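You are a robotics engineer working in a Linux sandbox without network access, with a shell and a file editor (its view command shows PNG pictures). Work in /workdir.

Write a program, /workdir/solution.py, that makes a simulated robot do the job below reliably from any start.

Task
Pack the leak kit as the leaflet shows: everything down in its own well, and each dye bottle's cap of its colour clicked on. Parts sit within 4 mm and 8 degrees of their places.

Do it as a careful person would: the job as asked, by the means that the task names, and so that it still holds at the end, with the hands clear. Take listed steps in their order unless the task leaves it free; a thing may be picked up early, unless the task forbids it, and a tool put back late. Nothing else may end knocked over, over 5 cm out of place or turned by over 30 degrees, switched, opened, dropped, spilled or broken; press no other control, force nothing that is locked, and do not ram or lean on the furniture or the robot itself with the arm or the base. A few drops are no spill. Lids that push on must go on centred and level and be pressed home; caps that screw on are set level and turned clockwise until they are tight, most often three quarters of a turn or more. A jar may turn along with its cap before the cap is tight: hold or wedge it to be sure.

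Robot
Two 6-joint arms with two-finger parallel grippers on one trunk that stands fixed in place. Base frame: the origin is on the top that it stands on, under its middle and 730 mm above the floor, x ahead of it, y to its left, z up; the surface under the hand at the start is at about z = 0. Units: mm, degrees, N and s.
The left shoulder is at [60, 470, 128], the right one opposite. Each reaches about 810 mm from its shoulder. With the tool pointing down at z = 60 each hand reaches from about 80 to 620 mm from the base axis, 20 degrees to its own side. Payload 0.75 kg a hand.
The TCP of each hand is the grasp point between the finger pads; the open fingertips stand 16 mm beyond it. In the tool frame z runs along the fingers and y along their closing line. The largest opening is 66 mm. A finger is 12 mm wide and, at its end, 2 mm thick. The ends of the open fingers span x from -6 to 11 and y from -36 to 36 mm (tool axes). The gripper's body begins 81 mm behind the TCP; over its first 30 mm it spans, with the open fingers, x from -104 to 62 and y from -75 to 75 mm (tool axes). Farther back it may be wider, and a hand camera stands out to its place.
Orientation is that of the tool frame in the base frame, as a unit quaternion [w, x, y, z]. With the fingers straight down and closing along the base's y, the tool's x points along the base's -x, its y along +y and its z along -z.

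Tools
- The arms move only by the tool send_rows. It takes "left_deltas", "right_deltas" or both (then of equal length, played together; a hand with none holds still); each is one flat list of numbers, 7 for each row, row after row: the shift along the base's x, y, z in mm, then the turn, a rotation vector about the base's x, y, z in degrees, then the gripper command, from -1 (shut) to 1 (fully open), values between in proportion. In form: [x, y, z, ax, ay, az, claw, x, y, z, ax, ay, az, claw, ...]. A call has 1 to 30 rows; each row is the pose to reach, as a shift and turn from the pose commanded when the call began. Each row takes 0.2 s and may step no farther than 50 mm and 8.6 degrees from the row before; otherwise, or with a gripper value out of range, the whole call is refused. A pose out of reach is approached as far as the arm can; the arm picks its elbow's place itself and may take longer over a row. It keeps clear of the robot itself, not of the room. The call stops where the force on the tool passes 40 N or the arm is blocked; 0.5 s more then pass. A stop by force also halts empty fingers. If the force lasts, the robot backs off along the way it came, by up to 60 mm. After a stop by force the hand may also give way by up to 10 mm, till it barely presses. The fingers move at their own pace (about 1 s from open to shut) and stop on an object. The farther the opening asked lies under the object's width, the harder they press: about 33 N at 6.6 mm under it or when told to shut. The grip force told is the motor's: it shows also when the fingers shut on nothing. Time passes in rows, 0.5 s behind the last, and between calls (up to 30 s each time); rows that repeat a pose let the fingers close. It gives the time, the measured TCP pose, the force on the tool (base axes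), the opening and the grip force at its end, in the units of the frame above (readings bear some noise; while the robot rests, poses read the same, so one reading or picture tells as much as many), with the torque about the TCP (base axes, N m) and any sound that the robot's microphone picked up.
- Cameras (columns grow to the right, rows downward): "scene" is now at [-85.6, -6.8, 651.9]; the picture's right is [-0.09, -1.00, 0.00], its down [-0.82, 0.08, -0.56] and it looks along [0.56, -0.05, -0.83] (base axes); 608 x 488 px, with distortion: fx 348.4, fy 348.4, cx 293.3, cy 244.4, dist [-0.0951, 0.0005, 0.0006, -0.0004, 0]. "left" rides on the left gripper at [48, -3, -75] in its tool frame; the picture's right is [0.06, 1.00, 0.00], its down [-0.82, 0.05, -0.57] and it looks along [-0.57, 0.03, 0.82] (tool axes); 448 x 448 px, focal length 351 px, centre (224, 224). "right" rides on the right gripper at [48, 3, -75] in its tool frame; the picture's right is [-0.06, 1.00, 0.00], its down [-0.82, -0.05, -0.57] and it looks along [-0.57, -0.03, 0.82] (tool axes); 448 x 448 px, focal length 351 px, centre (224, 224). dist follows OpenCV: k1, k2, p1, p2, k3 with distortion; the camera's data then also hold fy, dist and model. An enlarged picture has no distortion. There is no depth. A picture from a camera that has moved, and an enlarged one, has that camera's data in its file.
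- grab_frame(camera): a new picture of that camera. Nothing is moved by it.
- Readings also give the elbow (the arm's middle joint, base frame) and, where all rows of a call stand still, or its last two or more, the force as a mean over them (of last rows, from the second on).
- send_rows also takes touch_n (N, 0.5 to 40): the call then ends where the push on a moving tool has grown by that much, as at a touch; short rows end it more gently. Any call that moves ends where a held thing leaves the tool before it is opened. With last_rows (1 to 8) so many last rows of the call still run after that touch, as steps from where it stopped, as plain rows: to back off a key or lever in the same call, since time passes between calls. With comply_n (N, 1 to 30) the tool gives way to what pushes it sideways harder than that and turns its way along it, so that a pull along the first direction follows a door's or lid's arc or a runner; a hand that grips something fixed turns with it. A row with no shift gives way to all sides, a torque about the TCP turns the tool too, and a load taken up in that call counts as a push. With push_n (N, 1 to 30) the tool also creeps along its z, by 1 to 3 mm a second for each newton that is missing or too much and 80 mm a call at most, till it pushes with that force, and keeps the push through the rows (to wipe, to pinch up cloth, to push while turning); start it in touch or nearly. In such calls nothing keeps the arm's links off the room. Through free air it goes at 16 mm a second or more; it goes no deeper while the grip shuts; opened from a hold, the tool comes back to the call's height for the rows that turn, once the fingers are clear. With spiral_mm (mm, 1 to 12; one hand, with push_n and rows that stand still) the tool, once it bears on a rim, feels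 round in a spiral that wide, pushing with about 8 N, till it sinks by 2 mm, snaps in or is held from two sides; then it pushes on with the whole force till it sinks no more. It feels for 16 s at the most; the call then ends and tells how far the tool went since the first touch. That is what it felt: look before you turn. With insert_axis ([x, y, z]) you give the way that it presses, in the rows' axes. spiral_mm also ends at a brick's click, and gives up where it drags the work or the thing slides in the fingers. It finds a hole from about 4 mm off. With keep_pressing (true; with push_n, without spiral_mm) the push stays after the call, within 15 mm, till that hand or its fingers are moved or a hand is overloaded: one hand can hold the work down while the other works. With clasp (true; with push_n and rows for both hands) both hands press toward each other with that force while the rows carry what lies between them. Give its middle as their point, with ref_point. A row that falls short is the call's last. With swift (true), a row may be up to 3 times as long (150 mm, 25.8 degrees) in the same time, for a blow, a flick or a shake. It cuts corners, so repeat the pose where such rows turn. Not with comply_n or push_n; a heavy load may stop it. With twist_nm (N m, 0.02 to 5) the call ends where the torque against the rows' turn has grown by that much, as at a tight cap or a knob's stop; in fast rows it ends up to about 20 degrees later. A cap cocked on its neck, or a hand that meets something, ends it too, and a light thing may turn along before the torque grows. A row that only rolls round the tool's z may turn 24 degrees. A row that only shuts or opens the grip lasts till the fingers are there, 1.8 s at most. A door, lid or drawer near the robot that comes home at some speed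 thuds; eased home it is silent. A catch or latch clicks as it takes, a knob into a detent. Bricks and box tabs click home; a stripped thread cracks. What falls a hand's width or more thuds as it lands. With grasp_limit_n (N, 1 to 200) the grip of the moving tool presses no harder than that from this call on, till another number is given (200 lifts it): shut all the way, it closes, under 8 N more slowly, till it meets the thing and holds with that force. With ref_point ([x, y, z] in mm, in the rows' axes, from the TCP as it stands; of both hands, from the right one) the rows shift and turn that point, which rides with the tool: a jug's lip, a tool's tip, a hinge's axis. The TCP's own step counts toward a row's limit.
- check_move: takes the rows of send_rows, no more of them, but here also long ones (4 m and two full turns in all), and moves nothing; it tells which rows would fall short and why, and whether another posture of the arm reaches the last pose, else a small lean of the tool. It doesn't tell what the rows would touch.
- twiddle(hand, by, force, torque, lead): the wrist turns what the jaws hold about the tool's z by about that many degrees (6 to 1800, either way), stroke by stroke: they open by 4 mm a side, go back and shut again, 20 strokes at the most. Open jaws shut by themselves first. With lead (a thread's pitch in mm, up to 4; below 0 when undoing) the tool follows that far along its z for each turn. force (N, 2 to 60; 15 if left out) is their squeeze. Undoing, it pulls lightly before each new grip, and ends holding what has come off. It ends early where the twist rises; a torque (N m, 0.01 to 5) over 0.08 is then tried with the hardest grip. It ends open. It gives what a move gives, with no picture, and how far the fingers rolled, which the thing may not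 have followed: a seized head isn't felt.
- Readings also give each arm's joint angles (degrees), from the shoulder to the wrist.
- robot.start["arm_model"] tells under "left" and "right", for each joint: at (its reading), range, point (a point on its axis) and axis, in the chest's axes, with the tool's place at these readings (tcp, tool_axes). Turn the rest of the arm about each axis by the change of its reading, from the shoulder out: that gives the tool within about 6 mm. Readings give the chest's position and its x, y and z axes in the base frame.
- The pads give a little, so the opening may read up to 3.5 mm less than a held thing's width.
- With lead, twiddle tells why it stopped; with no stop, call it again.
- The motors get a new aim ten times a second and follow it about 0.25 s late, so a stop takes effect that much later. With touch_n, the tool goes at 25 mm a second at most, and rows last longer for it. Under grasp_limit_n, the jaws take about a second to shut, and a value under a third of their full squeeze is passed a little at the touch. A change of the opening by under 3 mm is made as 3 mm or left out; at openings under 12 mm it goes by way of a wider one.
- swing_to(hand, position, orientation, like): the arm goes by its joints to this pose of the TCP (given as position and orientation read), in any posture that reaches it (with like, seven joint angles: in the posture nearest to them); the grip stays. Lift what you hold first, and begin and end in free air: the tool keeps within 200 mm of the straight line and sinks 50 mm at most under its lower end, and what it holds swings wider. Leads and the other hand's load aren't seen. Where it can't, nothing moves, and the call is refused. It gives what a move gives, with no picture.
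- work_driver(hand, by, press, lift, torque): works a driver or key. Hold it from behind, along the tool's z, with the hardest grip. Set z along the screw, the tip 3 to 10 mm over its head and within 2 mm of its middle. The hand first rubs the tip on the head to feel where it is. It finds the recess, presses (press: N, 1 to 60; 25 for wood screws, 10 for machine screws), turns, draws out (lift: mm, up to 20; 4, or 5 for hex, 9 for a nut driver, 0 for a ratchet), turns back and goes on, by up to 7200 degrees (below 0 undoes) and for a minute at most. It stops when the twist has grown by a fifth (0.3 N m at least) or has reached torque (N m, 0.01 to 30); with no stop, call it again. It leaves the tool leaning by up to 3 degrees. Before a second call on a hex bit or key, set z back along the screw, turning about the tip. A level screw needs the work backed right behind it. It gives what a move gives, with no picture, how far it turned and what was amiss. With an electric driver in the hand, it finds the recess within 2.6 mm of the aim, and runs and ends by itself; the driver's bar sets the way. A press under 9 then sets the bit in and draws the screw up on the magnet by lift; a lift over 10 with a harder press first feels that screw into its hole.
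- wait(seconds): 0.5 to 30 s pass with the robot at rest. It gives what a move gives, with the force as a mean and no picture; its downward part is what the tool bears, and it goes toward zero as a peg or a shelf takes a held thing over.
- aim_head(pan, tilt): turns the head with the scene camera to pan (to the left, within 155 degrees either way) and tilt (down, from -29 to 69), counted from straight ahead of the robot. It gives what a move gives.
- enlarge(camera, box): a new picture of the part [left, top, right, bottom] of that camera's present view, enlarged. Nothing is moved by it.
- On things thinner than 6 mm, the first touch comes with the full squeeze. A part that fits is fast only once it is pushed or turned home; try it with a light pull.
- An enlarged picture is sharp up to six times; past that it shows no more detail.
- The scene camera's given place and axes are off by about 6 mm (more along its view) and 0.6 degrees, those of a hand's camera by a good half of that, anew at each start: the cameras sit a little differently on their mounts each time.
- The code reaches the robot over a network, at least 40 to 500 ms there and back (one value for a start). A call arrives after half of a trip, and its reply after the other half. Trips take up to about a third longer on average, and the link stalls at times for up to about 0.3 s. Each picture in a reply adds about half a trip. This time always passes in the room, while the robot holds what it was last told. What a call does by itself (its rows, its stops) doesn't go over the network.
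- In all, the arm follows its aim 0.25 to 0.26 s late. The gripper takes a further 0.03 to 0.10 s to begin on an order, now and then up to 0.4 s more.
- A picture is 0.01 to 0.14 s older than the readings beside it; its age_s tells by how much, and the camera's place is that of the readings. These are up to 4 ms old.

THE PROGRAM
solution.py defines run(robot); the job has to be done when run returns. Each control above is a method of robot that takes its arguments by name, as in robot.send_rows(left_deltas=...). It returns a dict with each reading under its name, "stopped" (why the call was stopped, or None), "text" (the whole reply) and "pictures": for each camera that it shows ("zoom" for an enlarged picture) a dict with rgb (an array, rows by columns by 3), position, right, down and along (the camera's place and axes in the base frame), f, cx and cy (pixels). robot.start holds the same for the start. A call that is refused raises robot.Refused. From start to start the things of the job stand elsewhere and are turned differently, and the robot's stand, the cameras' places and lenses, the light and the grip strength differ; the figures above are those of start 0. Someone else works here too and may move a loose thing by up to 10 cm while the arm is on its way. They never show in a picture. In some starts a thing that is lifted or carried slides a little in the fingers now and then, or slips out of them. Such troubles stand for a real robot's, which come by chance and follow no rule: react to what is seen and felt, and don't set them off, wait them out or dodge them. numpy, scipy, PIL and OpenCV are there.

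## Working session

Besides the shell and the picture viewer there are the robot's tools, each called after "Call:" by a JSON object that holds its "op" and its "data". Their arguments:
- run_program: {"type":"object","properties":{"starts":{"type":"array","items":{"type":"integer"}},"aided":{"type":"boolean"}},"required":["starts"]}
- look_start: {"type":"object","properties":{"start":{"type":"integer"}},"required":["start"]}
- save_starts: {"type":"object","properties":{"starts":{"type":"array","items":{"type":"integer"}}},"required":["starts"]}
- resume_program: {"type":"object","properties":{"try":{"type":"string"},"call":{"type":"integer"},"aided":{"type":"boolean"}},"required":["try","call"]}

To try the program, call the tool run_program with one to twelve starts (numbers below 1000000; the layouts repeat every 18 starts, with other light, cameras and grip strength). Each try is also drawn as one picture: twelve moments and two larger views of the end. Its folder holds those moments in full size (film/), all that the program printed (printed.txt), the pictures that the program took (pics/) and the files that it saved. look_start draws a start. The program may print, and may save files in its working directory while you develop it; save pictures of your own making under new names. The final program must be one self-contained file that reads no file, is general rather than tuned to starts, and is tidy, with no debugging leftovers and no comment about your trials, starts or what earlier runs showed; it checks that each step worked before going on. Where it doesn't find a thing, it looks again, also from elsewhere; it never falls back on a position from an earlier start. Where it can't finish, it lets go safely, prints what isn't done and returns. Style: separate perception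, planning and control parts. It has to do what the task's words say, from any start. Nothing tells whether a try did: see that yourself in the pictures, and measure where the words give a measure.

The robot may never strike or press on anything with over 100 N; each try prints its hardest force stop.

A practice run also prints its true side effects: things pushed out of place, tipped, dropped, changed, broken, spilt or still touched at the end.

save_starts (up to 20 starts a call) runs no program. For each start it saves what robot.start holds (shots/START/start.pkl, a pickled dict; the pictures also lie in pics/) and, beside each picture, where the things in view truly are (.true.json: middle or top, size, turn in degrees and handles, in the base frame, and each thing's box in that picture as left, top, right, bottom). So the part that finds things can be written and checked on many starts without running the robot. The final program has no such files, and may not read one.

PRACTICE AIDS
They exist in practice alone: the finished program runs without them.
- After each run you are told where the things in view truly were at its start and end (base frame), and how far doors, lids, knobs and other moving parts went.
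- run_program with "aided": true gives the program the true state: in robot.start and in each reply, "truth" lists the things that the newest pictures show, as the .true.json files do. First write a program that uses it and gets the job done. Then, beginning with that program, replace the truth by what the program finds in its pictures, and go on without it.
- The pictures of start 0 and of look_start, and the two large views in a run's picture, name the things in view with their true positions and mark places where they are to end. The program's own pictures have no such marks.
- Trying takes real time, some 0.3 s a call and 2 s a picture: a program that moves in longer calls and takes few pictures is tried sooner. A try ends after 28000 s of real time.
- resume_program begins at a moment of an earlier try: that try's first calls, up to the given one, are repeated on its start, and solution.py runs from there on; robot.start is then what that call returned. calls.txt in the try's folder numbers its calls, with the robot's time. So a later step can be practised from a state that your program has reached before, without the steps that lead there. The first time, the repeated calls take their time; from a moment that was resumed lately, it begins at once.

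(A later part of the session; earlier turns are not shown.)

```bash
cd /workdir; cat src/a_geom.py src/b_solids.py
```

```text
import cv2
import numpy as np
from scipy.sparse.csgraph import dijkstra
from scipy.spatial.transform import Rotation

# ======================================================================================
# Geometry: poses are 4 x 4 matrices, lengths mm, angles degrees
# ======================================================================================

X, Y, Z = np.eye(3)
DOWN = np.diag([-1., 1, -1])


def rot(vector):
    return Rotation.from_rotvec(np.radians(np.asarray(vector, float))).as_matrix()


def about(axis, degrees):
    """Rotation matrices round one of the three axes, for an array of angles."""
    a = np.radians(degrees)
    i, j = (axis + 1) % 3, (axis + 2) % 3
    out = np.zeros(np.shape(a) + (3, 3))
    out[..., axis, axis] = 1
    out[..., i, i] = out[..., j, j] = np.cos(a)
    out[..., j, i], out[..., i, j] = np.sin(a), -np.sin(a)
    return out


def rotvec(matrix):
    return np.degrees(Rotation.from_matrix(matrix[..., :3, :3]).as_rotvec())


def pose(position=(0, 0, 0), turn=np.eye(3)):
    position, turn = np.asarray(position, float), np.asarray(turn, float)
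    out = np.zeros(np.broadcast_shapes(position.shape[:-1], turn.shape[:-2]) + (4, 4))
    out[..., :3, :3], out[..., :3, 3], out[..., 3, 3] = turn, position, 1
    return out


def inverse(T):
    back = np.swapaxes(T[..., :3, :3], -1, -2)
    return pose(-(back @ T[..., :3, 3:])[..., 0], back)


def apply(T, points):
    return np.asarray(points, float) @ np.swapaxes(T[..., :3, :3], -1, -2) + T[..., None, :3, 3]


def shifted(T, shift):
    return pose(T[..., :3, 3] + shift, T[..., :3, :3])


def turned(T, turn, about):
    """T turned about a point that is given in the same frame as T."""
    return pose(about + turn @ (T[:3, 3] - about), turn @ T[:3, :3])


def spin(axis, degrees):
    return pose(turn=about(axis, degrees))


def twist(six):
    return pose(six[:3], rot(six[3:]))


def difference(A, B):
    """The shift and the turn (rotation vector) from pose B to pose A."""
    return np.concatenate([A[..., :3, 3] - B[..., :3, 3], rotvec(A @ inverse(B))], -1)


def grid(xs, ys):
    return np.stack(np.meshgrid(xs, ys), -1).astype(float)


def unit(v):
    return v / (np.linalg.norm(v, axis=-1, keepdims=True) + 1e-12)


def wrap(angle, period=360):
    return (angle + period / 2) % period - period / 2


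def angle_between(a, b):
    return np.degrees(np.arccos(np.clip((unit(a) * unit(b)).sum(-1), -1, 1)))


def swing(a, b):
    """The least rotation that takes direction a to direction b."""
    return rot(unit(np.cross(a, b)) * angle_between(a, b))


def heading(v):
    return np.degrees(np.arctan2(v[1], v[0]))


# ======================================================================================
# Shapes: convex solids that can be hit by rays and that know their edges
# ======================================================================================

PAINTS = {
    'yellow': (200, 155, 35), 'floor': (185, 145, 38), 'rubber': (38, 33, 26), 'steel': (150, 141, 122),
    'brass': (165, 120, 42), 'white': (215, 203, 178), 'grey': (135, 131, 122), 'purple': (105, 72, 116),
    'zinc': (88, 84, 68), 'dial': (238, 230, 198), 'orange': (175, 80, 32), 'foam': (87, 82, 76),
    'wall': (36, 32, 25), 'mat': (145, 145, 122), 'table': (218, 176, 116), 'wood': (160, 125, 78),
    'stop': (100, 62, 34), 'card': (170, 160, 136), 'finger': (42, 38, 32), 'unknown': (177, 148, 106),
    'carton': (185, 172, 146),
    'red': (185, 52, 40), 'red ring': (205, 90, 77), 'red bore': (55, 7, 4),
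    'green': (70, 132, 40), 'green ring': (119, 195, 84), 'green bore': (15, 45, 6),
    'blue': (62, 96, 148), 'blue ring': (85, 122, 178), 'blue bore': (12, 24, 48)}
PAINT = {name: k for k, name in enumerate(PAINTS)}


def outline(corners, spacing, least=2):
    """Points along a closed polygon, with the direction of its sides."""
    points, ways = [], []
    for a, b in zip(corners, np.roll(corners, -1, 0)):
        n = max(least, int(np.linalg.norm(b - a) / spacing))
        points.append(a + (b - a) * (np.arange(n)[:, None] + .5) / n)
        ways.append(np.tile(unit(b - a), (n, 1)))
    return np.vstack(points), np.vstack(ways)


def circle(radius, z, spacing, centre=(0, 0)):
    a = np.linspace(0, 2 * np.pi, max(16, int(2 * np.pi * radius / spacing)), endpoint=False)
    points = np.c_[centre[0] + radius * np.cos(a), centre[1] + radius * np.sin(a), np.full(len(a), z)]
    return points, np.c_[-np.sin(a), np.cos(a), 0 * a]


def joined(curves):
    return tuple(np.vstack(column) for column in zip(*curves))


class Convex:
    """A convex solid: the space behind all of its planes."""

    def set_planes(self, normals, offsets, place, paint):
        self.place, self.paint = place, PAINT[paint]
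        self.normals = (normals @ place[:3, :3].T).astype(np.float32)
        self.offsets = (offsets + self.normals @ place[:3, 3]).astype(np.float32)

    def placed(self, curve):
        return apply(self.place, curve[0]), curve[1] @ self.place[:3, :3].T

    def hit(self, origin, rays):
        """How far each ray goes till it enters the solid (inf if it misses), and the paint met there."""
        rate = self.normals @ rays.T.astype(np.float32)
        rate[np.abs(rate) < 1e-9] = 1e-9
        t = (self.offsets - self.normals @ origin.astype(np.float32))[:, None] / rate
        enter, leave = np.where(rate < 0, t, -np.inf).max(0), np.where(rate > 0, t, np.inf).min(0)
        return np.where((enter < leave) & (enter > 0), enter, np.inf), self.paint

    def edges(self, eye):
        return self.creases

    def distance(self, points):
        """How far the points lie outside, never more than they truly do."""
        return (self.normals @ points.T - self.offsets[:, None]).max(0)


class Prism(Convex):
    """A solid between two convex polygons with corresponding corners."""

    def __init__(self, lower, upper, paint, place=np.eye(4), spacing=2.5):
        lower, upper = np.array(lower, float), np.array(upper, float)
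        sides = [np.array([lower[k - 1], lower[k], upper[k], upper[k - 1]]) for k in range(len(lower))]
        faces, middle = [lower, upper] + sides, np.vstack([lower, upper]).mean(0)
        normals = np.array([unit(np.cross(f - f.mean(0), np.roll(f, -1, 0) - f.mean(0)).sum(0)) for f in faces])
        centres = np.array([f.mean(0) for f in faces])
        normals *= np.sign(((centres - middle) * normals).sum(1))[:, None]
        self.set_planes(normals, (normals * centres).sum(1), place, paint)
        uprights = [[part[:len(part) // 2] for part in outline(np.array(ends), spacing)] for ends in zip(lower, upper)]
        self.creases = self.placed(joined([outline(lower, spacing), outline(upper, spacing)] + uprights))


def block(xs, ys, zs, paint, place=np.eye(4), spacing=2.5):
    ring = [(xs[0], ys[0]), (xs[1], ys[0]), (xs[1], ys[1]), (xs[0], ys[1])]
    return Prism([(*c, zs[0]) for c in ring], [(*c, zs[1]) for c in ring], paint, place, spacing)


class Pebble(Convex):
    """A block with rounded edges, round the origin of its place."""

    def __init__(self, half, radius, paint, place):
        self.core, self.radius = np.array(half) - radius, radius
        normals = unit(np.delete(np.array(np.meshgrid(*[(-1., 0, 1)] * 3)).reshape(3, -1).T, 13, 0))
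        self.set_planes(normals, np.abs(normals) @ self.core + radius, place, paint)
        self.creases = block(*np.outer(half, (-1, 1)), paint, place).creases

    def edges(self, eye):
        """The line where the surface turns away from the eye."""
        normals = circle(1, 0, 1)[0] @ swing(Z, (eye - self.place[:3, 3]) @ self.place[:3, :3]).T
        points, ways = outline(np.sign(normals) * self.core + self.radius * normals, 1.5, 1)
        return self.placed((points, ways))


class Cone(Convex):
    """A cylinder or cut-off cone round the z axis of its place."""

    def __init__(self, r0, z0, r1, z1, paint, place=np.eye(4), spacing=2.):
        self.r0, self.z0, self.z1, self.slope = r0, z0, z1, (r1 - r0) / (z1 - z0)
        a = np.linspace(0, 2 * np.pi, 24, endpoint=False)
        normals = np.vstack([np.c_[np.cos(a), np.sin(a), np.full(24, -self.slope)], -Z, Z])
        self.set_planes(normals, np.r_[np.full(24, r0 - self.slope * z0), -z0, z1], place, paint)
        self.creases = self.placed(joined([circle(r0, z0, spacing), circle(r1, z1, spacing)]))
        n = max(1, int((z1 - z0) / spacing))
        self.levels = z0 + (z1 - z0) * (np.arange(n) + .5) / n

    def edges(self, eye):
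        """The two rims, and the two lines where the side turns away from the eye."""
        eye = (eye - self.place[:3, 3]) @ self.place[:3, :3]
        cosine = (self.r0 + self.slope * (eye[2] - self.z0)) / (np.hypot(*eye[:2]) + 1e-9)
        if abs(cosine) >= 1:
            return self.creases
        curves, r = [self.creases], self.r0 + self.slope * (self.levels - self.z0)
        for a in np.arctan2(eye[1], eye[0]) + np.array([-1, 1]) * np.arccos(cosine):
            way = unit(np.array([self.slope * np.cos(a), self.slope * np.sin(a), 1]))
            curves.append(self.placed((np.c_[r * np.cos(a), r * np.sin(a), self.levels], np.tile(way, (len(r), 1)))))
        return joined(curves)

    def distance(self, points):
        x, y, z = ((points - self.place[:3, 3]) @ self.place[:3, :3]).T
        side = np.hypot(x, y) - self.r0 - self.slope * (np.clip(z, self.z0, self.z1) - self.z0)
        side, end = side / np.hypot(1, self.slope * (side > 0)), np.maximum(self.z0 - z, z - self.z1)
        return np.hypot(np.maximum(side, 0), np.maximum(end, 0)) + np.minimum(np.maximum(side, end), 0)


class Cup(Cone):
    """A cylinder that is open at the end z1, with a floor at the given level."""

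    def __init__(self, radius, z0, z1, paint, bore, level, floor, place=np.eye(4)):
        super().__init__(radius, z0, radius, z1, paint, place)
        self.bore, self.level, self.floor = bore, level, PAINT[floor]
        self.creases = joined([self.creases] + [self.placed(circle(bore, z, 2.)) for z in (z1, level)])

    def hit(self, origin, rays):
        t, paint = super().hit(origin, rays)
        origin, rays = (origin - self.place[:3, 3]) @ self.place[:3, :3], rays @ self.place[:3, :3]
        mouth, bottom = ((z - origin[2]) / np.minimum(rays[:, 2], -1e-9) for z in (self.z1, self.level))
        enters, lands = (np.linalg.norm(origin[:2] + s[:, None] * rays[:, :2], axis=1) < self.bore for s in (mouth, bottom))
        enters &= mouth > 0
        return np.where(enters, np.where(lands, bottom, (mouth + bottom) / 2), t), np.where(enters & lands, self.floor, paint)


class Squashed:
    """A solid that is pressed out of shape by an affine map."""

    def __init__(self, solid, warp):
        self.solid, self.warp, self.back = solid, warp, np.linalg.inv(warp)
        self.creases = self.warped(solid.creases)

    def warped(self, curve):
        return apply(self.warp, curve[0]), curve[1] @ self.warp[:3, :3].T

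    def edges(self, eye):
        return self.warped(self.solid.edges(apply(self.back, [eye])[0]))

    def hit(self, origin, rays):
        return self.solid.hit(apply(self.back, [origin])[0], rays @ self.back[:3, :3].T)


def lathe(profile, place=np.eye(4), spacing=2.):
    """A turned shape from (radius, height, paint) corners; the paint is that of the stretch below a corner."""
    return [Cone(a[0], a[1], b[0], b[1], b[2], place, spacing) for a, b in zip(profile, profile[1:]) if b[1] > a[1]]


class Well:
    """A round (size: radius) or square-cornered (size: half sides) cut in the foam."""

    def __init__(self, x, y, size, depth, ring=None):
        self.centre, self.size, self.depth, self.ring = np.array([x, y], float), np.array(size, float), depth, ring

    def holds(self, xy):
        if self.size.ndim:
            return (np.abs(xy - self.centre) < self.size).all(-1)
        return np.linalg.norm(xy - self.centre, axis=-1) < self.size

    def rim(self, z, spacing=3.):
        if not self.size.ndim:
            return circle(self.size, z, spacing, self.centre)
        corners = self.centre + self.size * np.array([(-1, -1), (1, -1), (1, 1), (-1, 1)])
        return outline(np.c_[corners, np.full(4, z)], spacing)


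class Foam:
    """The foam of the case, its top at z = 0, with its wells and the coloured rings round some of them."""

    def __init__(self, half, wells, ring):
        self.half, self.wells, self.ring = np.array(half), wells, ring
        curves = [well.rim(z) for well in wells for z in (0, -well.depth)]
        curves += [circle(r, 0, 3., well.centre) for well in wells if well.ring for r in ring]
        self.creases = joined(curves + [Well(0, 0, half, 0).rim(0, 6.)])

    def edges(self, eye):
        return self.creases

    def distance(self, points):
        return np.maximum(points[:, 2], (np.abs(points[:, :2]) - self.half).max(1))

    def hit(self, origin, rays):
        fall = np.minimum(rays[:, 2], -1e-9)

        def meet(z):
            t = (z - origin[2]) / fall
            return t, origin[:2] + t[:, None] * rays[:, :2]

        t, top = meet(0)
        met = (np.abs(top) < self.half).all(1) & (t > 0)
        level, paint = t.copy(), np.full(len(rays), PAINT['foam'])
        for depth in {well.depth for well in self.wells}:
            group = [well for well in self.wells if well.depth == depth]
            deep, low = meet(-depth)
            opening = np.any([well.holds(top) for well in group], 0)
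            paint[opening] = PAINT['wall']
            share = np.zeros(len(rays))
            inside = opening.copy()
            for s in np.linspace(0, 1, 7)[1:]:
                inside[inside] = np.any([well.holds((top + s * (low - top))[inside]) for well in group], 0)
                share[inside] = s
            paint[inside] = PAINT['floor']
            t[opening] += (share * (deep - level))[opening]
        for well in self.wells:
            if well.ring:
                r = np.linalg.norm(top - well.centre, axis=1)
                paint[(r > self.ring[0]) & (r < self.ring[1])] = PAINT[well.ring + ' ring']
        return np.where(met, t, np.inf), paint


class Shape:
    """Solids that move as one."""

    def __init__(self, solids):
        self.solids = solids
        points = np.vstack([solid.creases[0] for solid in solids])
        self.low, self.high = points.min(0), points.max(0)
        self.middle = (self.low + self.high) / 2
        self.corners = np.array(np.meshgrid(*zip(self.low, self.high))).reshape(3, -1).T
        self.reach = np.linalg.norm(points - self.middle, axis=1).max() + 1

    def edges(self, eye):
        return joined([solid.edges(eye) for solid in self.solids])

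    def distance(self, points, enough):
        """How far the points lie outside; beyond enough it is only known that they do."""
        gap = np.maximum(self.low - points, points - self.high).max(1)
        near = np.flatnonzero(gap < enough)
        if len(near):
            gap[near] = np.min([solid.distance(points[near]) for solid in self.solids], 0)
        return gap


def cast(bodies, origin, rays):
    """For each ray the distance to the first of the (shape, pose) bodies that it meets, the paint, and which body."""
    depth = np.full(len(rays), np.inf)
    paint, which = np.full(len(rays), PAINT['unknown']), np.full(len(rays), -1)
    for k, (shape, T) in enumerate(bodies):
        start, ways = (origin - T[:3, 3]) @ T[:3, :3], rays @ T[:3, :3]
        to_middle = shape.middle - start
        near = np.flatnonzero(to_middle @ to_middle - (ways @ to_middle) ** 2 < shape.reach ** 2)
        for solid in shape.solids if len(near) else ():
            t, met = solid.hit(start, ways[near])
            first = t < depth[near]
            index = near[first]
            depth[index], paint[index], which[index] = t[first], met[first] if np.ndim(met) else met, k
    return depth, paint, which
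```

```bash
cd /workdir; cat src/c_kit.py
```

```text
# ======================================================================================
# The kit: the gripper, the case with its wells, the parts and the ways to hold them
# ======================================================================================

class Gripper:
    """The gripper's build, in the tool frame."""

    FULL_OPENING = 66.
    TIP = np.array([2.5, 0, 15.5])
    SECTIONS = np.array([  # a finger at a level z: from x to x, and its inner and outer face beyond half the opening
        [15.5, -3, 8.5, 0, 2], [9, -5, 10.3, .6, 5], [1, -8, 12.3, 1.3, 9], [-9, -12, 15, 2.2, 13.5],
        [-20, -16, 18, 3.2, 18.5], [-32, -20, 22, 4.3, 24], [-46, -26, 28, 5.5, 29], [-62, -23, 25, 6, 30]])
    BALLS = np.array(  # rail, cameras, motor and wrist as (x, y, z, radius with a margin)
        [[x, y, z, 8] for x in (-18, 20) for y in np.linspace(-72, 72, 7) for z in (-81, -97)]
        + [[52, 0, -84, 18], [-12, 0, -118, 32], [0, 0, -160, 44], [0, 0, -200, 48]]
        + [[x, y, z, 20] for x, z in ((-76, -122), (-100, -113)) for y in (-9, 9)], float)

    @classmethod
    def fingers(cls, opening):
        """Points on the fingers' edges, for one opening or an array of them."""
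        z, x0, x1, inner, outer = cls.SECTIONS.T
        one = np.vstack([np.c_[x, y, z] for x in (x0, x1) for y in (inner, outer)] + [np.c_[(x0 + x1) / 2, outer, z]])
        one = one + np.multiply.outer(np.asarray(opening) / 2, Y)[..., None, :]
        return np.concatenate([one, one * (1, -1, 1)], -2)

    @classmethod
    def shape(cls, opening):
        """What the fingers may hide from a camera."""
        def ring(section, side):
            z, x0, x1, inner, outer = section + [.7, -1.2, 1.2, -.4, 1.5]
            return [(x, side * (opening / 2 + y), z) for x, y in ((x0, inner), (x1, inner), (x1, outer), (x0, outer))]
        levels = cls.SECTIONS[[0, 5, 6, 7]]
        return Shape([Prism(ring(a, side), ring(b, side), 'finger', spacing=30)
                      for side in (1, -1) for a, b in zip(levels, levels[1:])])


FOAM_TOP, MAT_TOP = 42., 12.
MAT_SPAN = np.array([[-128., -420], [232, 420]])
WELLS = {
    'widest bung': Well(-61.5, -117, 27, 16), 'wide bung': Well(-61.5, -51, 22, 16), 'narrow bung': Well(-61.5, 5, 18, 16),
    'narrowest bung': Well(-61.5, 53, 14.5, 16), 'bell': Well(-61.5, 115, 24, 14),
    'green bottle': Well(3.5, -125, 15, 20, 'green'), 'red bottle': Well(3.5, -75, 15, 20, 'red'),
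    'blue bottle': Well(3.5, -25, 15, 20, 'blue'), 'gauge': Well(3.5, 33, 27, 13), 'stem': Well(3.5, 65.4, (8.4, 20), 13),
    'pack': Well(3.5, 123, (22, 15), 15.6), 'torch': Well(63.5, -85, (13.1, 53.6), 10.7),
    'long rod': Well(50.5, 70, (8.1, 67.3), 5.7), 'short rod': Well(80.5, 70, (8.1, 45.3), 5.7)}
CRADLE_X, CRADLE_TOP, CRADLES = 172, 7, {'torch': (-140, 39, 12), 'long rod': (15, 49.5, 7), 'short rod': (170, 33, 7)}
FOAM = Foam((98.3, 155), list(WELLS.values()), (17.05, 21.25))


def case_shape():
    """The case, from the middle of its foam's top."""
    (a, b), wall, heights = FOAM.half, 3.9, (MAT_TOP - FOAM_TOP, 3.9)
    sides = [((a, a + wall), (-b - wall, b + wall)), ((-a, a), (b, b + wall))]
    return Shape([FOAM] + [block(xs, ys, heights, 'orange', spin(2, turn), 6) for xs, ys in sides for turn in (0, 180)])


def fixture_shapes():
    """The mat, the table, the stops round the case and the cradles of the rods and the torch, in the case's frame."""
    floor, mat = pose(-FOAM_TOP * Z), pose((MAT_TOP - FOAM_TOP) * Z)
    stops = [((102.5, 112), (126, 156)), ((102.5, 112), (-156, -126)), ((-15, 15), (159, 169))]
    shapes = [Shape([block(*MAT_SPAN.T, (0, MAT_TOP), 'mat', floor, 8)]),
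              Shape([block((-900, MAT_SPAN[1, 0]), (-900, 900), (-30, 0), 'table', floor, 200)]),
              Shape([block(xs, ys, (0, 9), 'stop', mat @ spin(2, turn)) for xs, ys in stops for turn in (0, 180)])]
    for y, span, r in CRADLES.values():
        pieces = [((-r - 4.5, r + 4.5), (0, CRADLE_TOP))] + [((x, x + 4), (CRADLE_TOP, r + 10)) for x in (r + .5, -r - 4.5)]
        shapes.append(Shape([block(xs, (-4, 4), zs, 'wood', mat @ pose([CRADLE_X, y + end, 0]))
                             for xs, zs in pieces for end in (-span, span)]))
    return shapes


def leaflet_shape():
    """The leaflet on its stand, from the middle of the stand's underside; it faces along x."""
    board = block((-4, 0), (-210, 210), (0, 300), 'white', pose([96, 0, 5]) @ spin(1, -30), 8)
    struts = [Prism(*[[(-84, y + d, 4), (90, y + d, 4), (-29, y + d, 213)] for d in (-2, 2)], 'card', spacing=8)
              for y in (-126, 126)]
    return Shape([block((-96.5, 96.5), (-210, 210), (0, 4), 'card', spacing=8), board] + struts)


class Grasps:
    """Ways to hold a part: the tool's poses in the part's frame, the widths between the fingers, and their costs."""

    def __init__(self, poses, widths, costs):
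        self.poses, self.widths, self.costs = poses, widths, costs
        self.openings, self.releases = (np.minimum(widths + spare, Gripper.FULL_OPENING) for spare in (11, 8))

    def __getitem__(self, index):
        return Grasps(self.poses[index], self.widths[index], self.costs[index])


def pinch(spot, width, azimuths, pitches, bites, cost=0., frame=np.eye(3)):
    """Grasps that close on a spot of a part: along the y axis of a frame turned by each azimuth round its z, the
    tool coming down that z and then pitched round the closing line; bite is how far the tips pass the spot."""
    azimuth, pitch, bite = (a.ravel() for a in np.meshgrid(azimuths, pitches, bites))
    poses = pose(spot, frame @ about(2, azimuth) @ about(1, pitch) @ DOWN) @ pose(np.outer(bite, Z) - Gripper.TIP)
    return poses, np.full(len(bite), float(width)), cost + .5 * (max(bites) - bite)


class Part:
    """A loose part, built round the z axis of its frame.

    rests: its poses on a level ground, the usual one first, and so many of them steady; spins: the turns that change
    nothing about it; seat: its pose when packed, in the frame of the case or (a cap) of its bottle; depth: how far it
    goes in there; drop: how far above its seat it may be let go; squeeze: the grip's force.
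    """

    def __init__(self, name, solids, rests, spins, pinches, seat, depth, drop, squeeze, steady=1, usual=1, homes=(),
                 drab=False, bottle=None):
        self.name, self.shape, self.spins, self.pose = name, Shape(solids), spins, None
        self.seat, self.depth, self.drop, self.squeeze, self.bottle = seat, depth, drop, squeeze, bottle
        rims = np.vstack([solid.creases[0] for solid in solids])
        self.skin = rims[np.unique(np.round(rims / 7), axis=0, return_index=True)[1]]
        self.middle = self.shape.middle * Z
        self.foot, self.snug = np.zeros(3), name == 'gauge' or name == 'pack' or len(homes) > 0
        self.rests = [pose(turn=turn) @ pose(-self.middle) for turn in rests]
        self.rests = [shifted(rest, -apply(rest, rims)[:, 2].min() * Z) for rest in self.rests]
        self.steady, self.usual, self.homes, self.drab, self.packed = self.rests[:steady], usual, homes, drab, False
        self.grasps = self.fitting(Grasps(*(np.concatenate(column) for column in zip(*pinches))))

    def fitting(self, grasps):
        touching = apply(grasps.poses, Gripper.fingers(grasps.widths + 1))
        return grasps[self.shape.distance(touching.reshape(-1, 3), 1).reshape(len(touching), -1).min(1) > 0]

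    def skewed_grasps(self):
        """The grasps, and the same turned a little about the fingertips."""
        skews = np.array([(x, 0, z) for x in pitches(20) for z in pitches(24, 12)], float)
        tip = pose(Gripper.TIP - 4 * Z)
        poses = self.grasps.poses[:, None] @ tip @ pose(turn=rot(skews)) @ inverse(tip)
        sizes = np.linalg.norm(skews, axis=1)
        widths = (self.grasps.widths[:, None] + 11 * np.sin(np.radians(sizes))) / np.cos(np.radians(sizes))
        grasps = Grasps(poses.reshape(-1, 4, 4), widths.ravel(), (self.grasps.costs[:, None] + sizes / 5).ravel())
        return self.fitting(grasps[grasps.widths < Gripper.FULL_OPENING - 6])

    def squashed(self, hold, share):
        """The shape when the fingers press it to a share of its width; hold is its pose in the tool frame."""
        warp = inverse(hold) @ np.diag([1, share, 1, 1]) @ hold
        return Shape([Squashed(solid, warp) for solid in self.shape.solids])

    @property
    def round(self):
        return len(self.spins) > 2

    def headings(self, rest, step):
        """The turns about the vertical that make a difference to the part when it rests so."""
        upright = abs(rest[2, 2]) > .99
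        return np.arange(0, 360 / len(self.spins) - 1 if upright else 360, step)

    def centre(self):
        return apply(self.pose, [self.middle])[0]

    def nearest(self, T, like):
        """Of the poses that come to the same as T, the one nearest to another pose."""
        if self.round:
            return pose(T[:3, 3], swing(like[:3, 2], T[:3, 2]) @ like[:3, :3])
        return max(T @ self.spins, key=lambda same: np.trace(same[:3, :3].T @ like[:3, :3]))


UPRIGHT, LYING = np.eye(3), about(1, 90)
ROUND, HALF_TURN, NO_TURN = (spin(2, np.arange(0, 360, step)) for step in (15, 180, 360))
HALF_CIRCLE, CIRCLE = np.arange(0, 180, 15), np.arange(0, 360, 15)


def pitches(most, step=10):
    return np.arange(-most, most + 1, step)


def seat_in(name, turn=np.eye(3), offset=(0, 0, 0)):
    well = WELLS[name]
    return pose(np.r_[well.centre, -well.depth] + offset, turn), well.depth


def bung(name, radius, wing):
    plate = radius - 1.5
    solids = lathe([(plate - 4, 0, ''), (plate - 4, 2.4, 'rubber'), (plate, 2.4, ''), (plate, 5.7, 'yellow'),
                    (radius, 7.7, 'rubber'), (radius, 22, 'rubber'), (plate, 24, 'rubber'), (plate, 27.3, 'yellow'),
                    (8.5, 27.3, ''), (8.5, 41, 'yellow'), (4.95, 41, ''), (4.95, 50, 'steel')])
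    solids.append(Pebble((wing, 4, 7.3), 2.5, 'yellow', pose(40.9 * Z)))
    pinches = [pinch(37 * Z, 17, [0], pitches(130), [6]),
               pinch(18 * Z, 2 * radius, HALF_CIRCLE, pitches(120, 15), [4], 2.5)]
    rests = [UPRIGHT] + [LYING @ about(2, roll) for roll in (0, 45, 90, 135)]
    return Part(name, solids, rests, HALF_TURN, pinches, *seat_in(name, about(2, 90)), 7, 30)


def bell():
    solids = lathe([(20, 0, ''), (23, 4.5, 'grey'), (23, 19.6, 'grey'), (8.9, 34.5, 'grey'), (7.9, 34.5, ''), (7.9, 52.3, 'brass')])
    pinches = [pinch(44 * Z, 15.9, [0], pitches(130), [7]), pinch(16 * Z, 46, [0], pitches(120), [4], 4)]
    return Part('bell', solids, [UPRIGHT, LYING, about(1, 122)], ROUND, pinches, *seat_in('bell'), 6, 25, drab=True)


def gauge():
    marks = [(-135, -3, 18, .5, 22)] + [(-135 - 54 * k, 17.5, 21.5, .38, 21.4) for k in range(1, 6)]
    solids = lathe([(22, 0, ''), (22, 4, 'zinc'), (24.7, 4, ''), (24.7, 20, 'zinc')])
    solids += [Cup(25.75, 20, 25.2, 'zinc', 23.15, 21.3, 'dial'), block((20, 38), (-6.55, 6.55), (3.7, 16.8), 'brass'),
               Cone(6.1, 38, 6.1, 49.5, 'brass', pose(10.3 * Z, LYING))]
    solids += [block((r0, r1), (-half, half), (21.3, top), 'rubber', spin(2, turn), 1.5) for turn, r0, r1, half, top in marks]
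    pinches = [pinch(19.5 * Z, 51.2, np.r_[pitches(45, 15), 180 + pitches(45, 15)], pitches(120), [5.5])]
    rests = [UPRIGHT, about(0, 90), about(0, -90), about(1, -90), about(0, 180)]
    return Part('gauge', solids, rests, NO_TURN, pinches, *seat_in('gauge', about(2, 90)), 6, 30, drab=True)


def pack():
    pinches = [pinch(27 * Z, 28, [90], pitches(130), [9]), pinch(27 * Z, 42, [0], pitches(130), [9], .5)]
    solids = [block((-13.85, 13.85), (-20.7, 20.7), zs, paint) for zs, paint in (((0, 35.9), 'carton'), ((35.9, 36), 'white'))]
    return Part('pack', solids, [UPRIGHT, LYING, about(0, 90)], HALF_TURN, pinches, *seat_in('pack', about(2, 90)), 6, 7, drab=True)


def stick(name, profile, squeeze):
    """A rod or the torch."""
    radius, half = max(p[0] for p in profile), profile[-1][1]
    pinches = [pinch(off * Z, 2 * radius, [0], np.r_[90 + pitches(70), -90 + pitches(70)], [4, 7], abs(off) / 8)
               for off in half * np.array([-.4, -.2, 0, .2, .4])]
    along, cradle = about(0, -90), (CRADLE_X, CRADLES[name][0], MAT_TOP - FOAM_TOP + CRADLE_TOP + radius)
    return Part(name, lathe(profile), [LYING], ROUND, pinches, *seat_in(name, along, radius * Z), 9, squeeze,
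                homes=[pose(cradle, along)])


def rod(name, half):
    ends = [-half, -.715 * half - 5.85, -.715 * half + 5.85, .715 * half - 5.85, .715 * half + 5.85, half]
    return stick(name, [(7.05, z, 'steel' if k % 2 else 'brass') for k, z in enumerate(ends)], 30)


def bottle(colour):
    solids = lathe([(12.7, 0, ''), (14.1, 1.3, colour), (14.1, 26, colour), (14.1, 45.5, 'white'), (14.1, 50.3, colour),
                    (8.45, 56.3, colour), (4.9, 56.3, ''), (4.9, 69.4, 'white'), (2.35, 72, 'white')])
    pinches = [pinch(40 * Z, 28.2, [0], pitches(140), [9])]
    return Part(colour + ' bottle', solids, [UPRIGHT, LYING], ROUND, pinches, *seat_in(colour + ' bottle'), 6, 15, usual=2)


def cap(colour, its_bottle):
    solids = lathe([(9.7, 2, ''), (9.7, 21.5, colour), (7.2, 24, colour)]) + [
        Cup(9.7, -2, 0, colour, 6, -1.9, colour + ' bore', spin(0, 180))]
    pinches = [pinch(13 * Z, 19.4, [0], pitches(170), [4, 6.5]), pinch(12 * Z, 24, [0], [0], [4, 6.5], 2, about(0, 90)),
               pinch(12 * Z, 24, [0], [0], [4, 6.5], 2, about(0, -90))]
    return Part(colour + ' cap', solids, [LYING, UPRIGHT, about(0, 180)], ROUND, pinches, pose(56.3 * Z), 15.7, 0, 30, steady=2, bottle=its_bottle)


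def kit():
    """The parts, grouped by the steps of the leaflet."""
    bottles = {colour: bottle(colour) for colour in ('blue', 'red', 'green')}
    torch = stick('torch', [(10.7, -52, ''), (11.95, -50.7, 'purple'), (11.95, 50.7, 'purple'), (10.7, 52, 'purple')], 25)
    return [[bung('widest bung', 26, 18.75), bung('wide bung', 21, 18.75), bung('narrow bung', 17, 18.75),
             bung('narrowest bung', 13.5, 15.3)], [pack(), gauge(), bell()], [rod('long rod', 66), rod('short rod', 44), torch],
            list(bottles.values()), [cap(colour, b) for colour, b in bottles.items()]]


class World:
    """Where everything is believed to be."""

    def __init__(self):
        self.steps = kit()
        self.parts = [part for step in self.steps for part in step]
        self.case_shape, self.fixtures, self.leaflet_shape = case_shape(), fixture_shapes(), leaflet_shape()
        self.case = self.leaflet = None

    def bodies(self, *left_out):
        """The shapes with their poses."""
        fixed = [(shape, self.case) for shape in [self.case_shape] + self.fixtures] + [(self.leaflet_shape, self.leaflet)]
        return [(shape, T) for shape, T in fixed + [(part.shape, part.pose) for part in self.parts]
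                if T is not None and not any(shape is other for other in left_out)]

    def level(self, xy):
        """The height of the foam, the mat or the table at these places."""
        local = (np.asarray(xy) - self.case[:2, 3]) @ self.case[:2, :2]
        on_mat = ((local > MAT_SPAN[0]) & (local < MAT_SPAN[1])).all(-1)
        return np.where((np.abs(local) < FOAM.half + 4).all(-1), FOAM_TOP, MAT_TOP * on_mat)

    def seat(self, part):
        return (part.bottle.pose if part.bottle else self.case) @ part.seat

    def missing(self):
        return [part for part in self.parts if part.pose is None]

    def ground(self, everywhere):
        """A fine grid of the places where a part may be: round the case, or also in it and far off."""
        local = grid(range(-330 if everywhere else -230, 234, 4), range(-560, 561, 4)).reshape(-1, 2)
        places = apply(self.case, np.insert(local[everywhere | (np.abs(local) > FOAM.half + 10).any(1)], 2, 0, 1))
        places[:, 2] = self.level(places[:, :2])
        return places[(np.abs(apply(inverse(self.leaflet), places)[:, :2]) > self.leaflet_shape.high[:2] + 3).any(1)]
```

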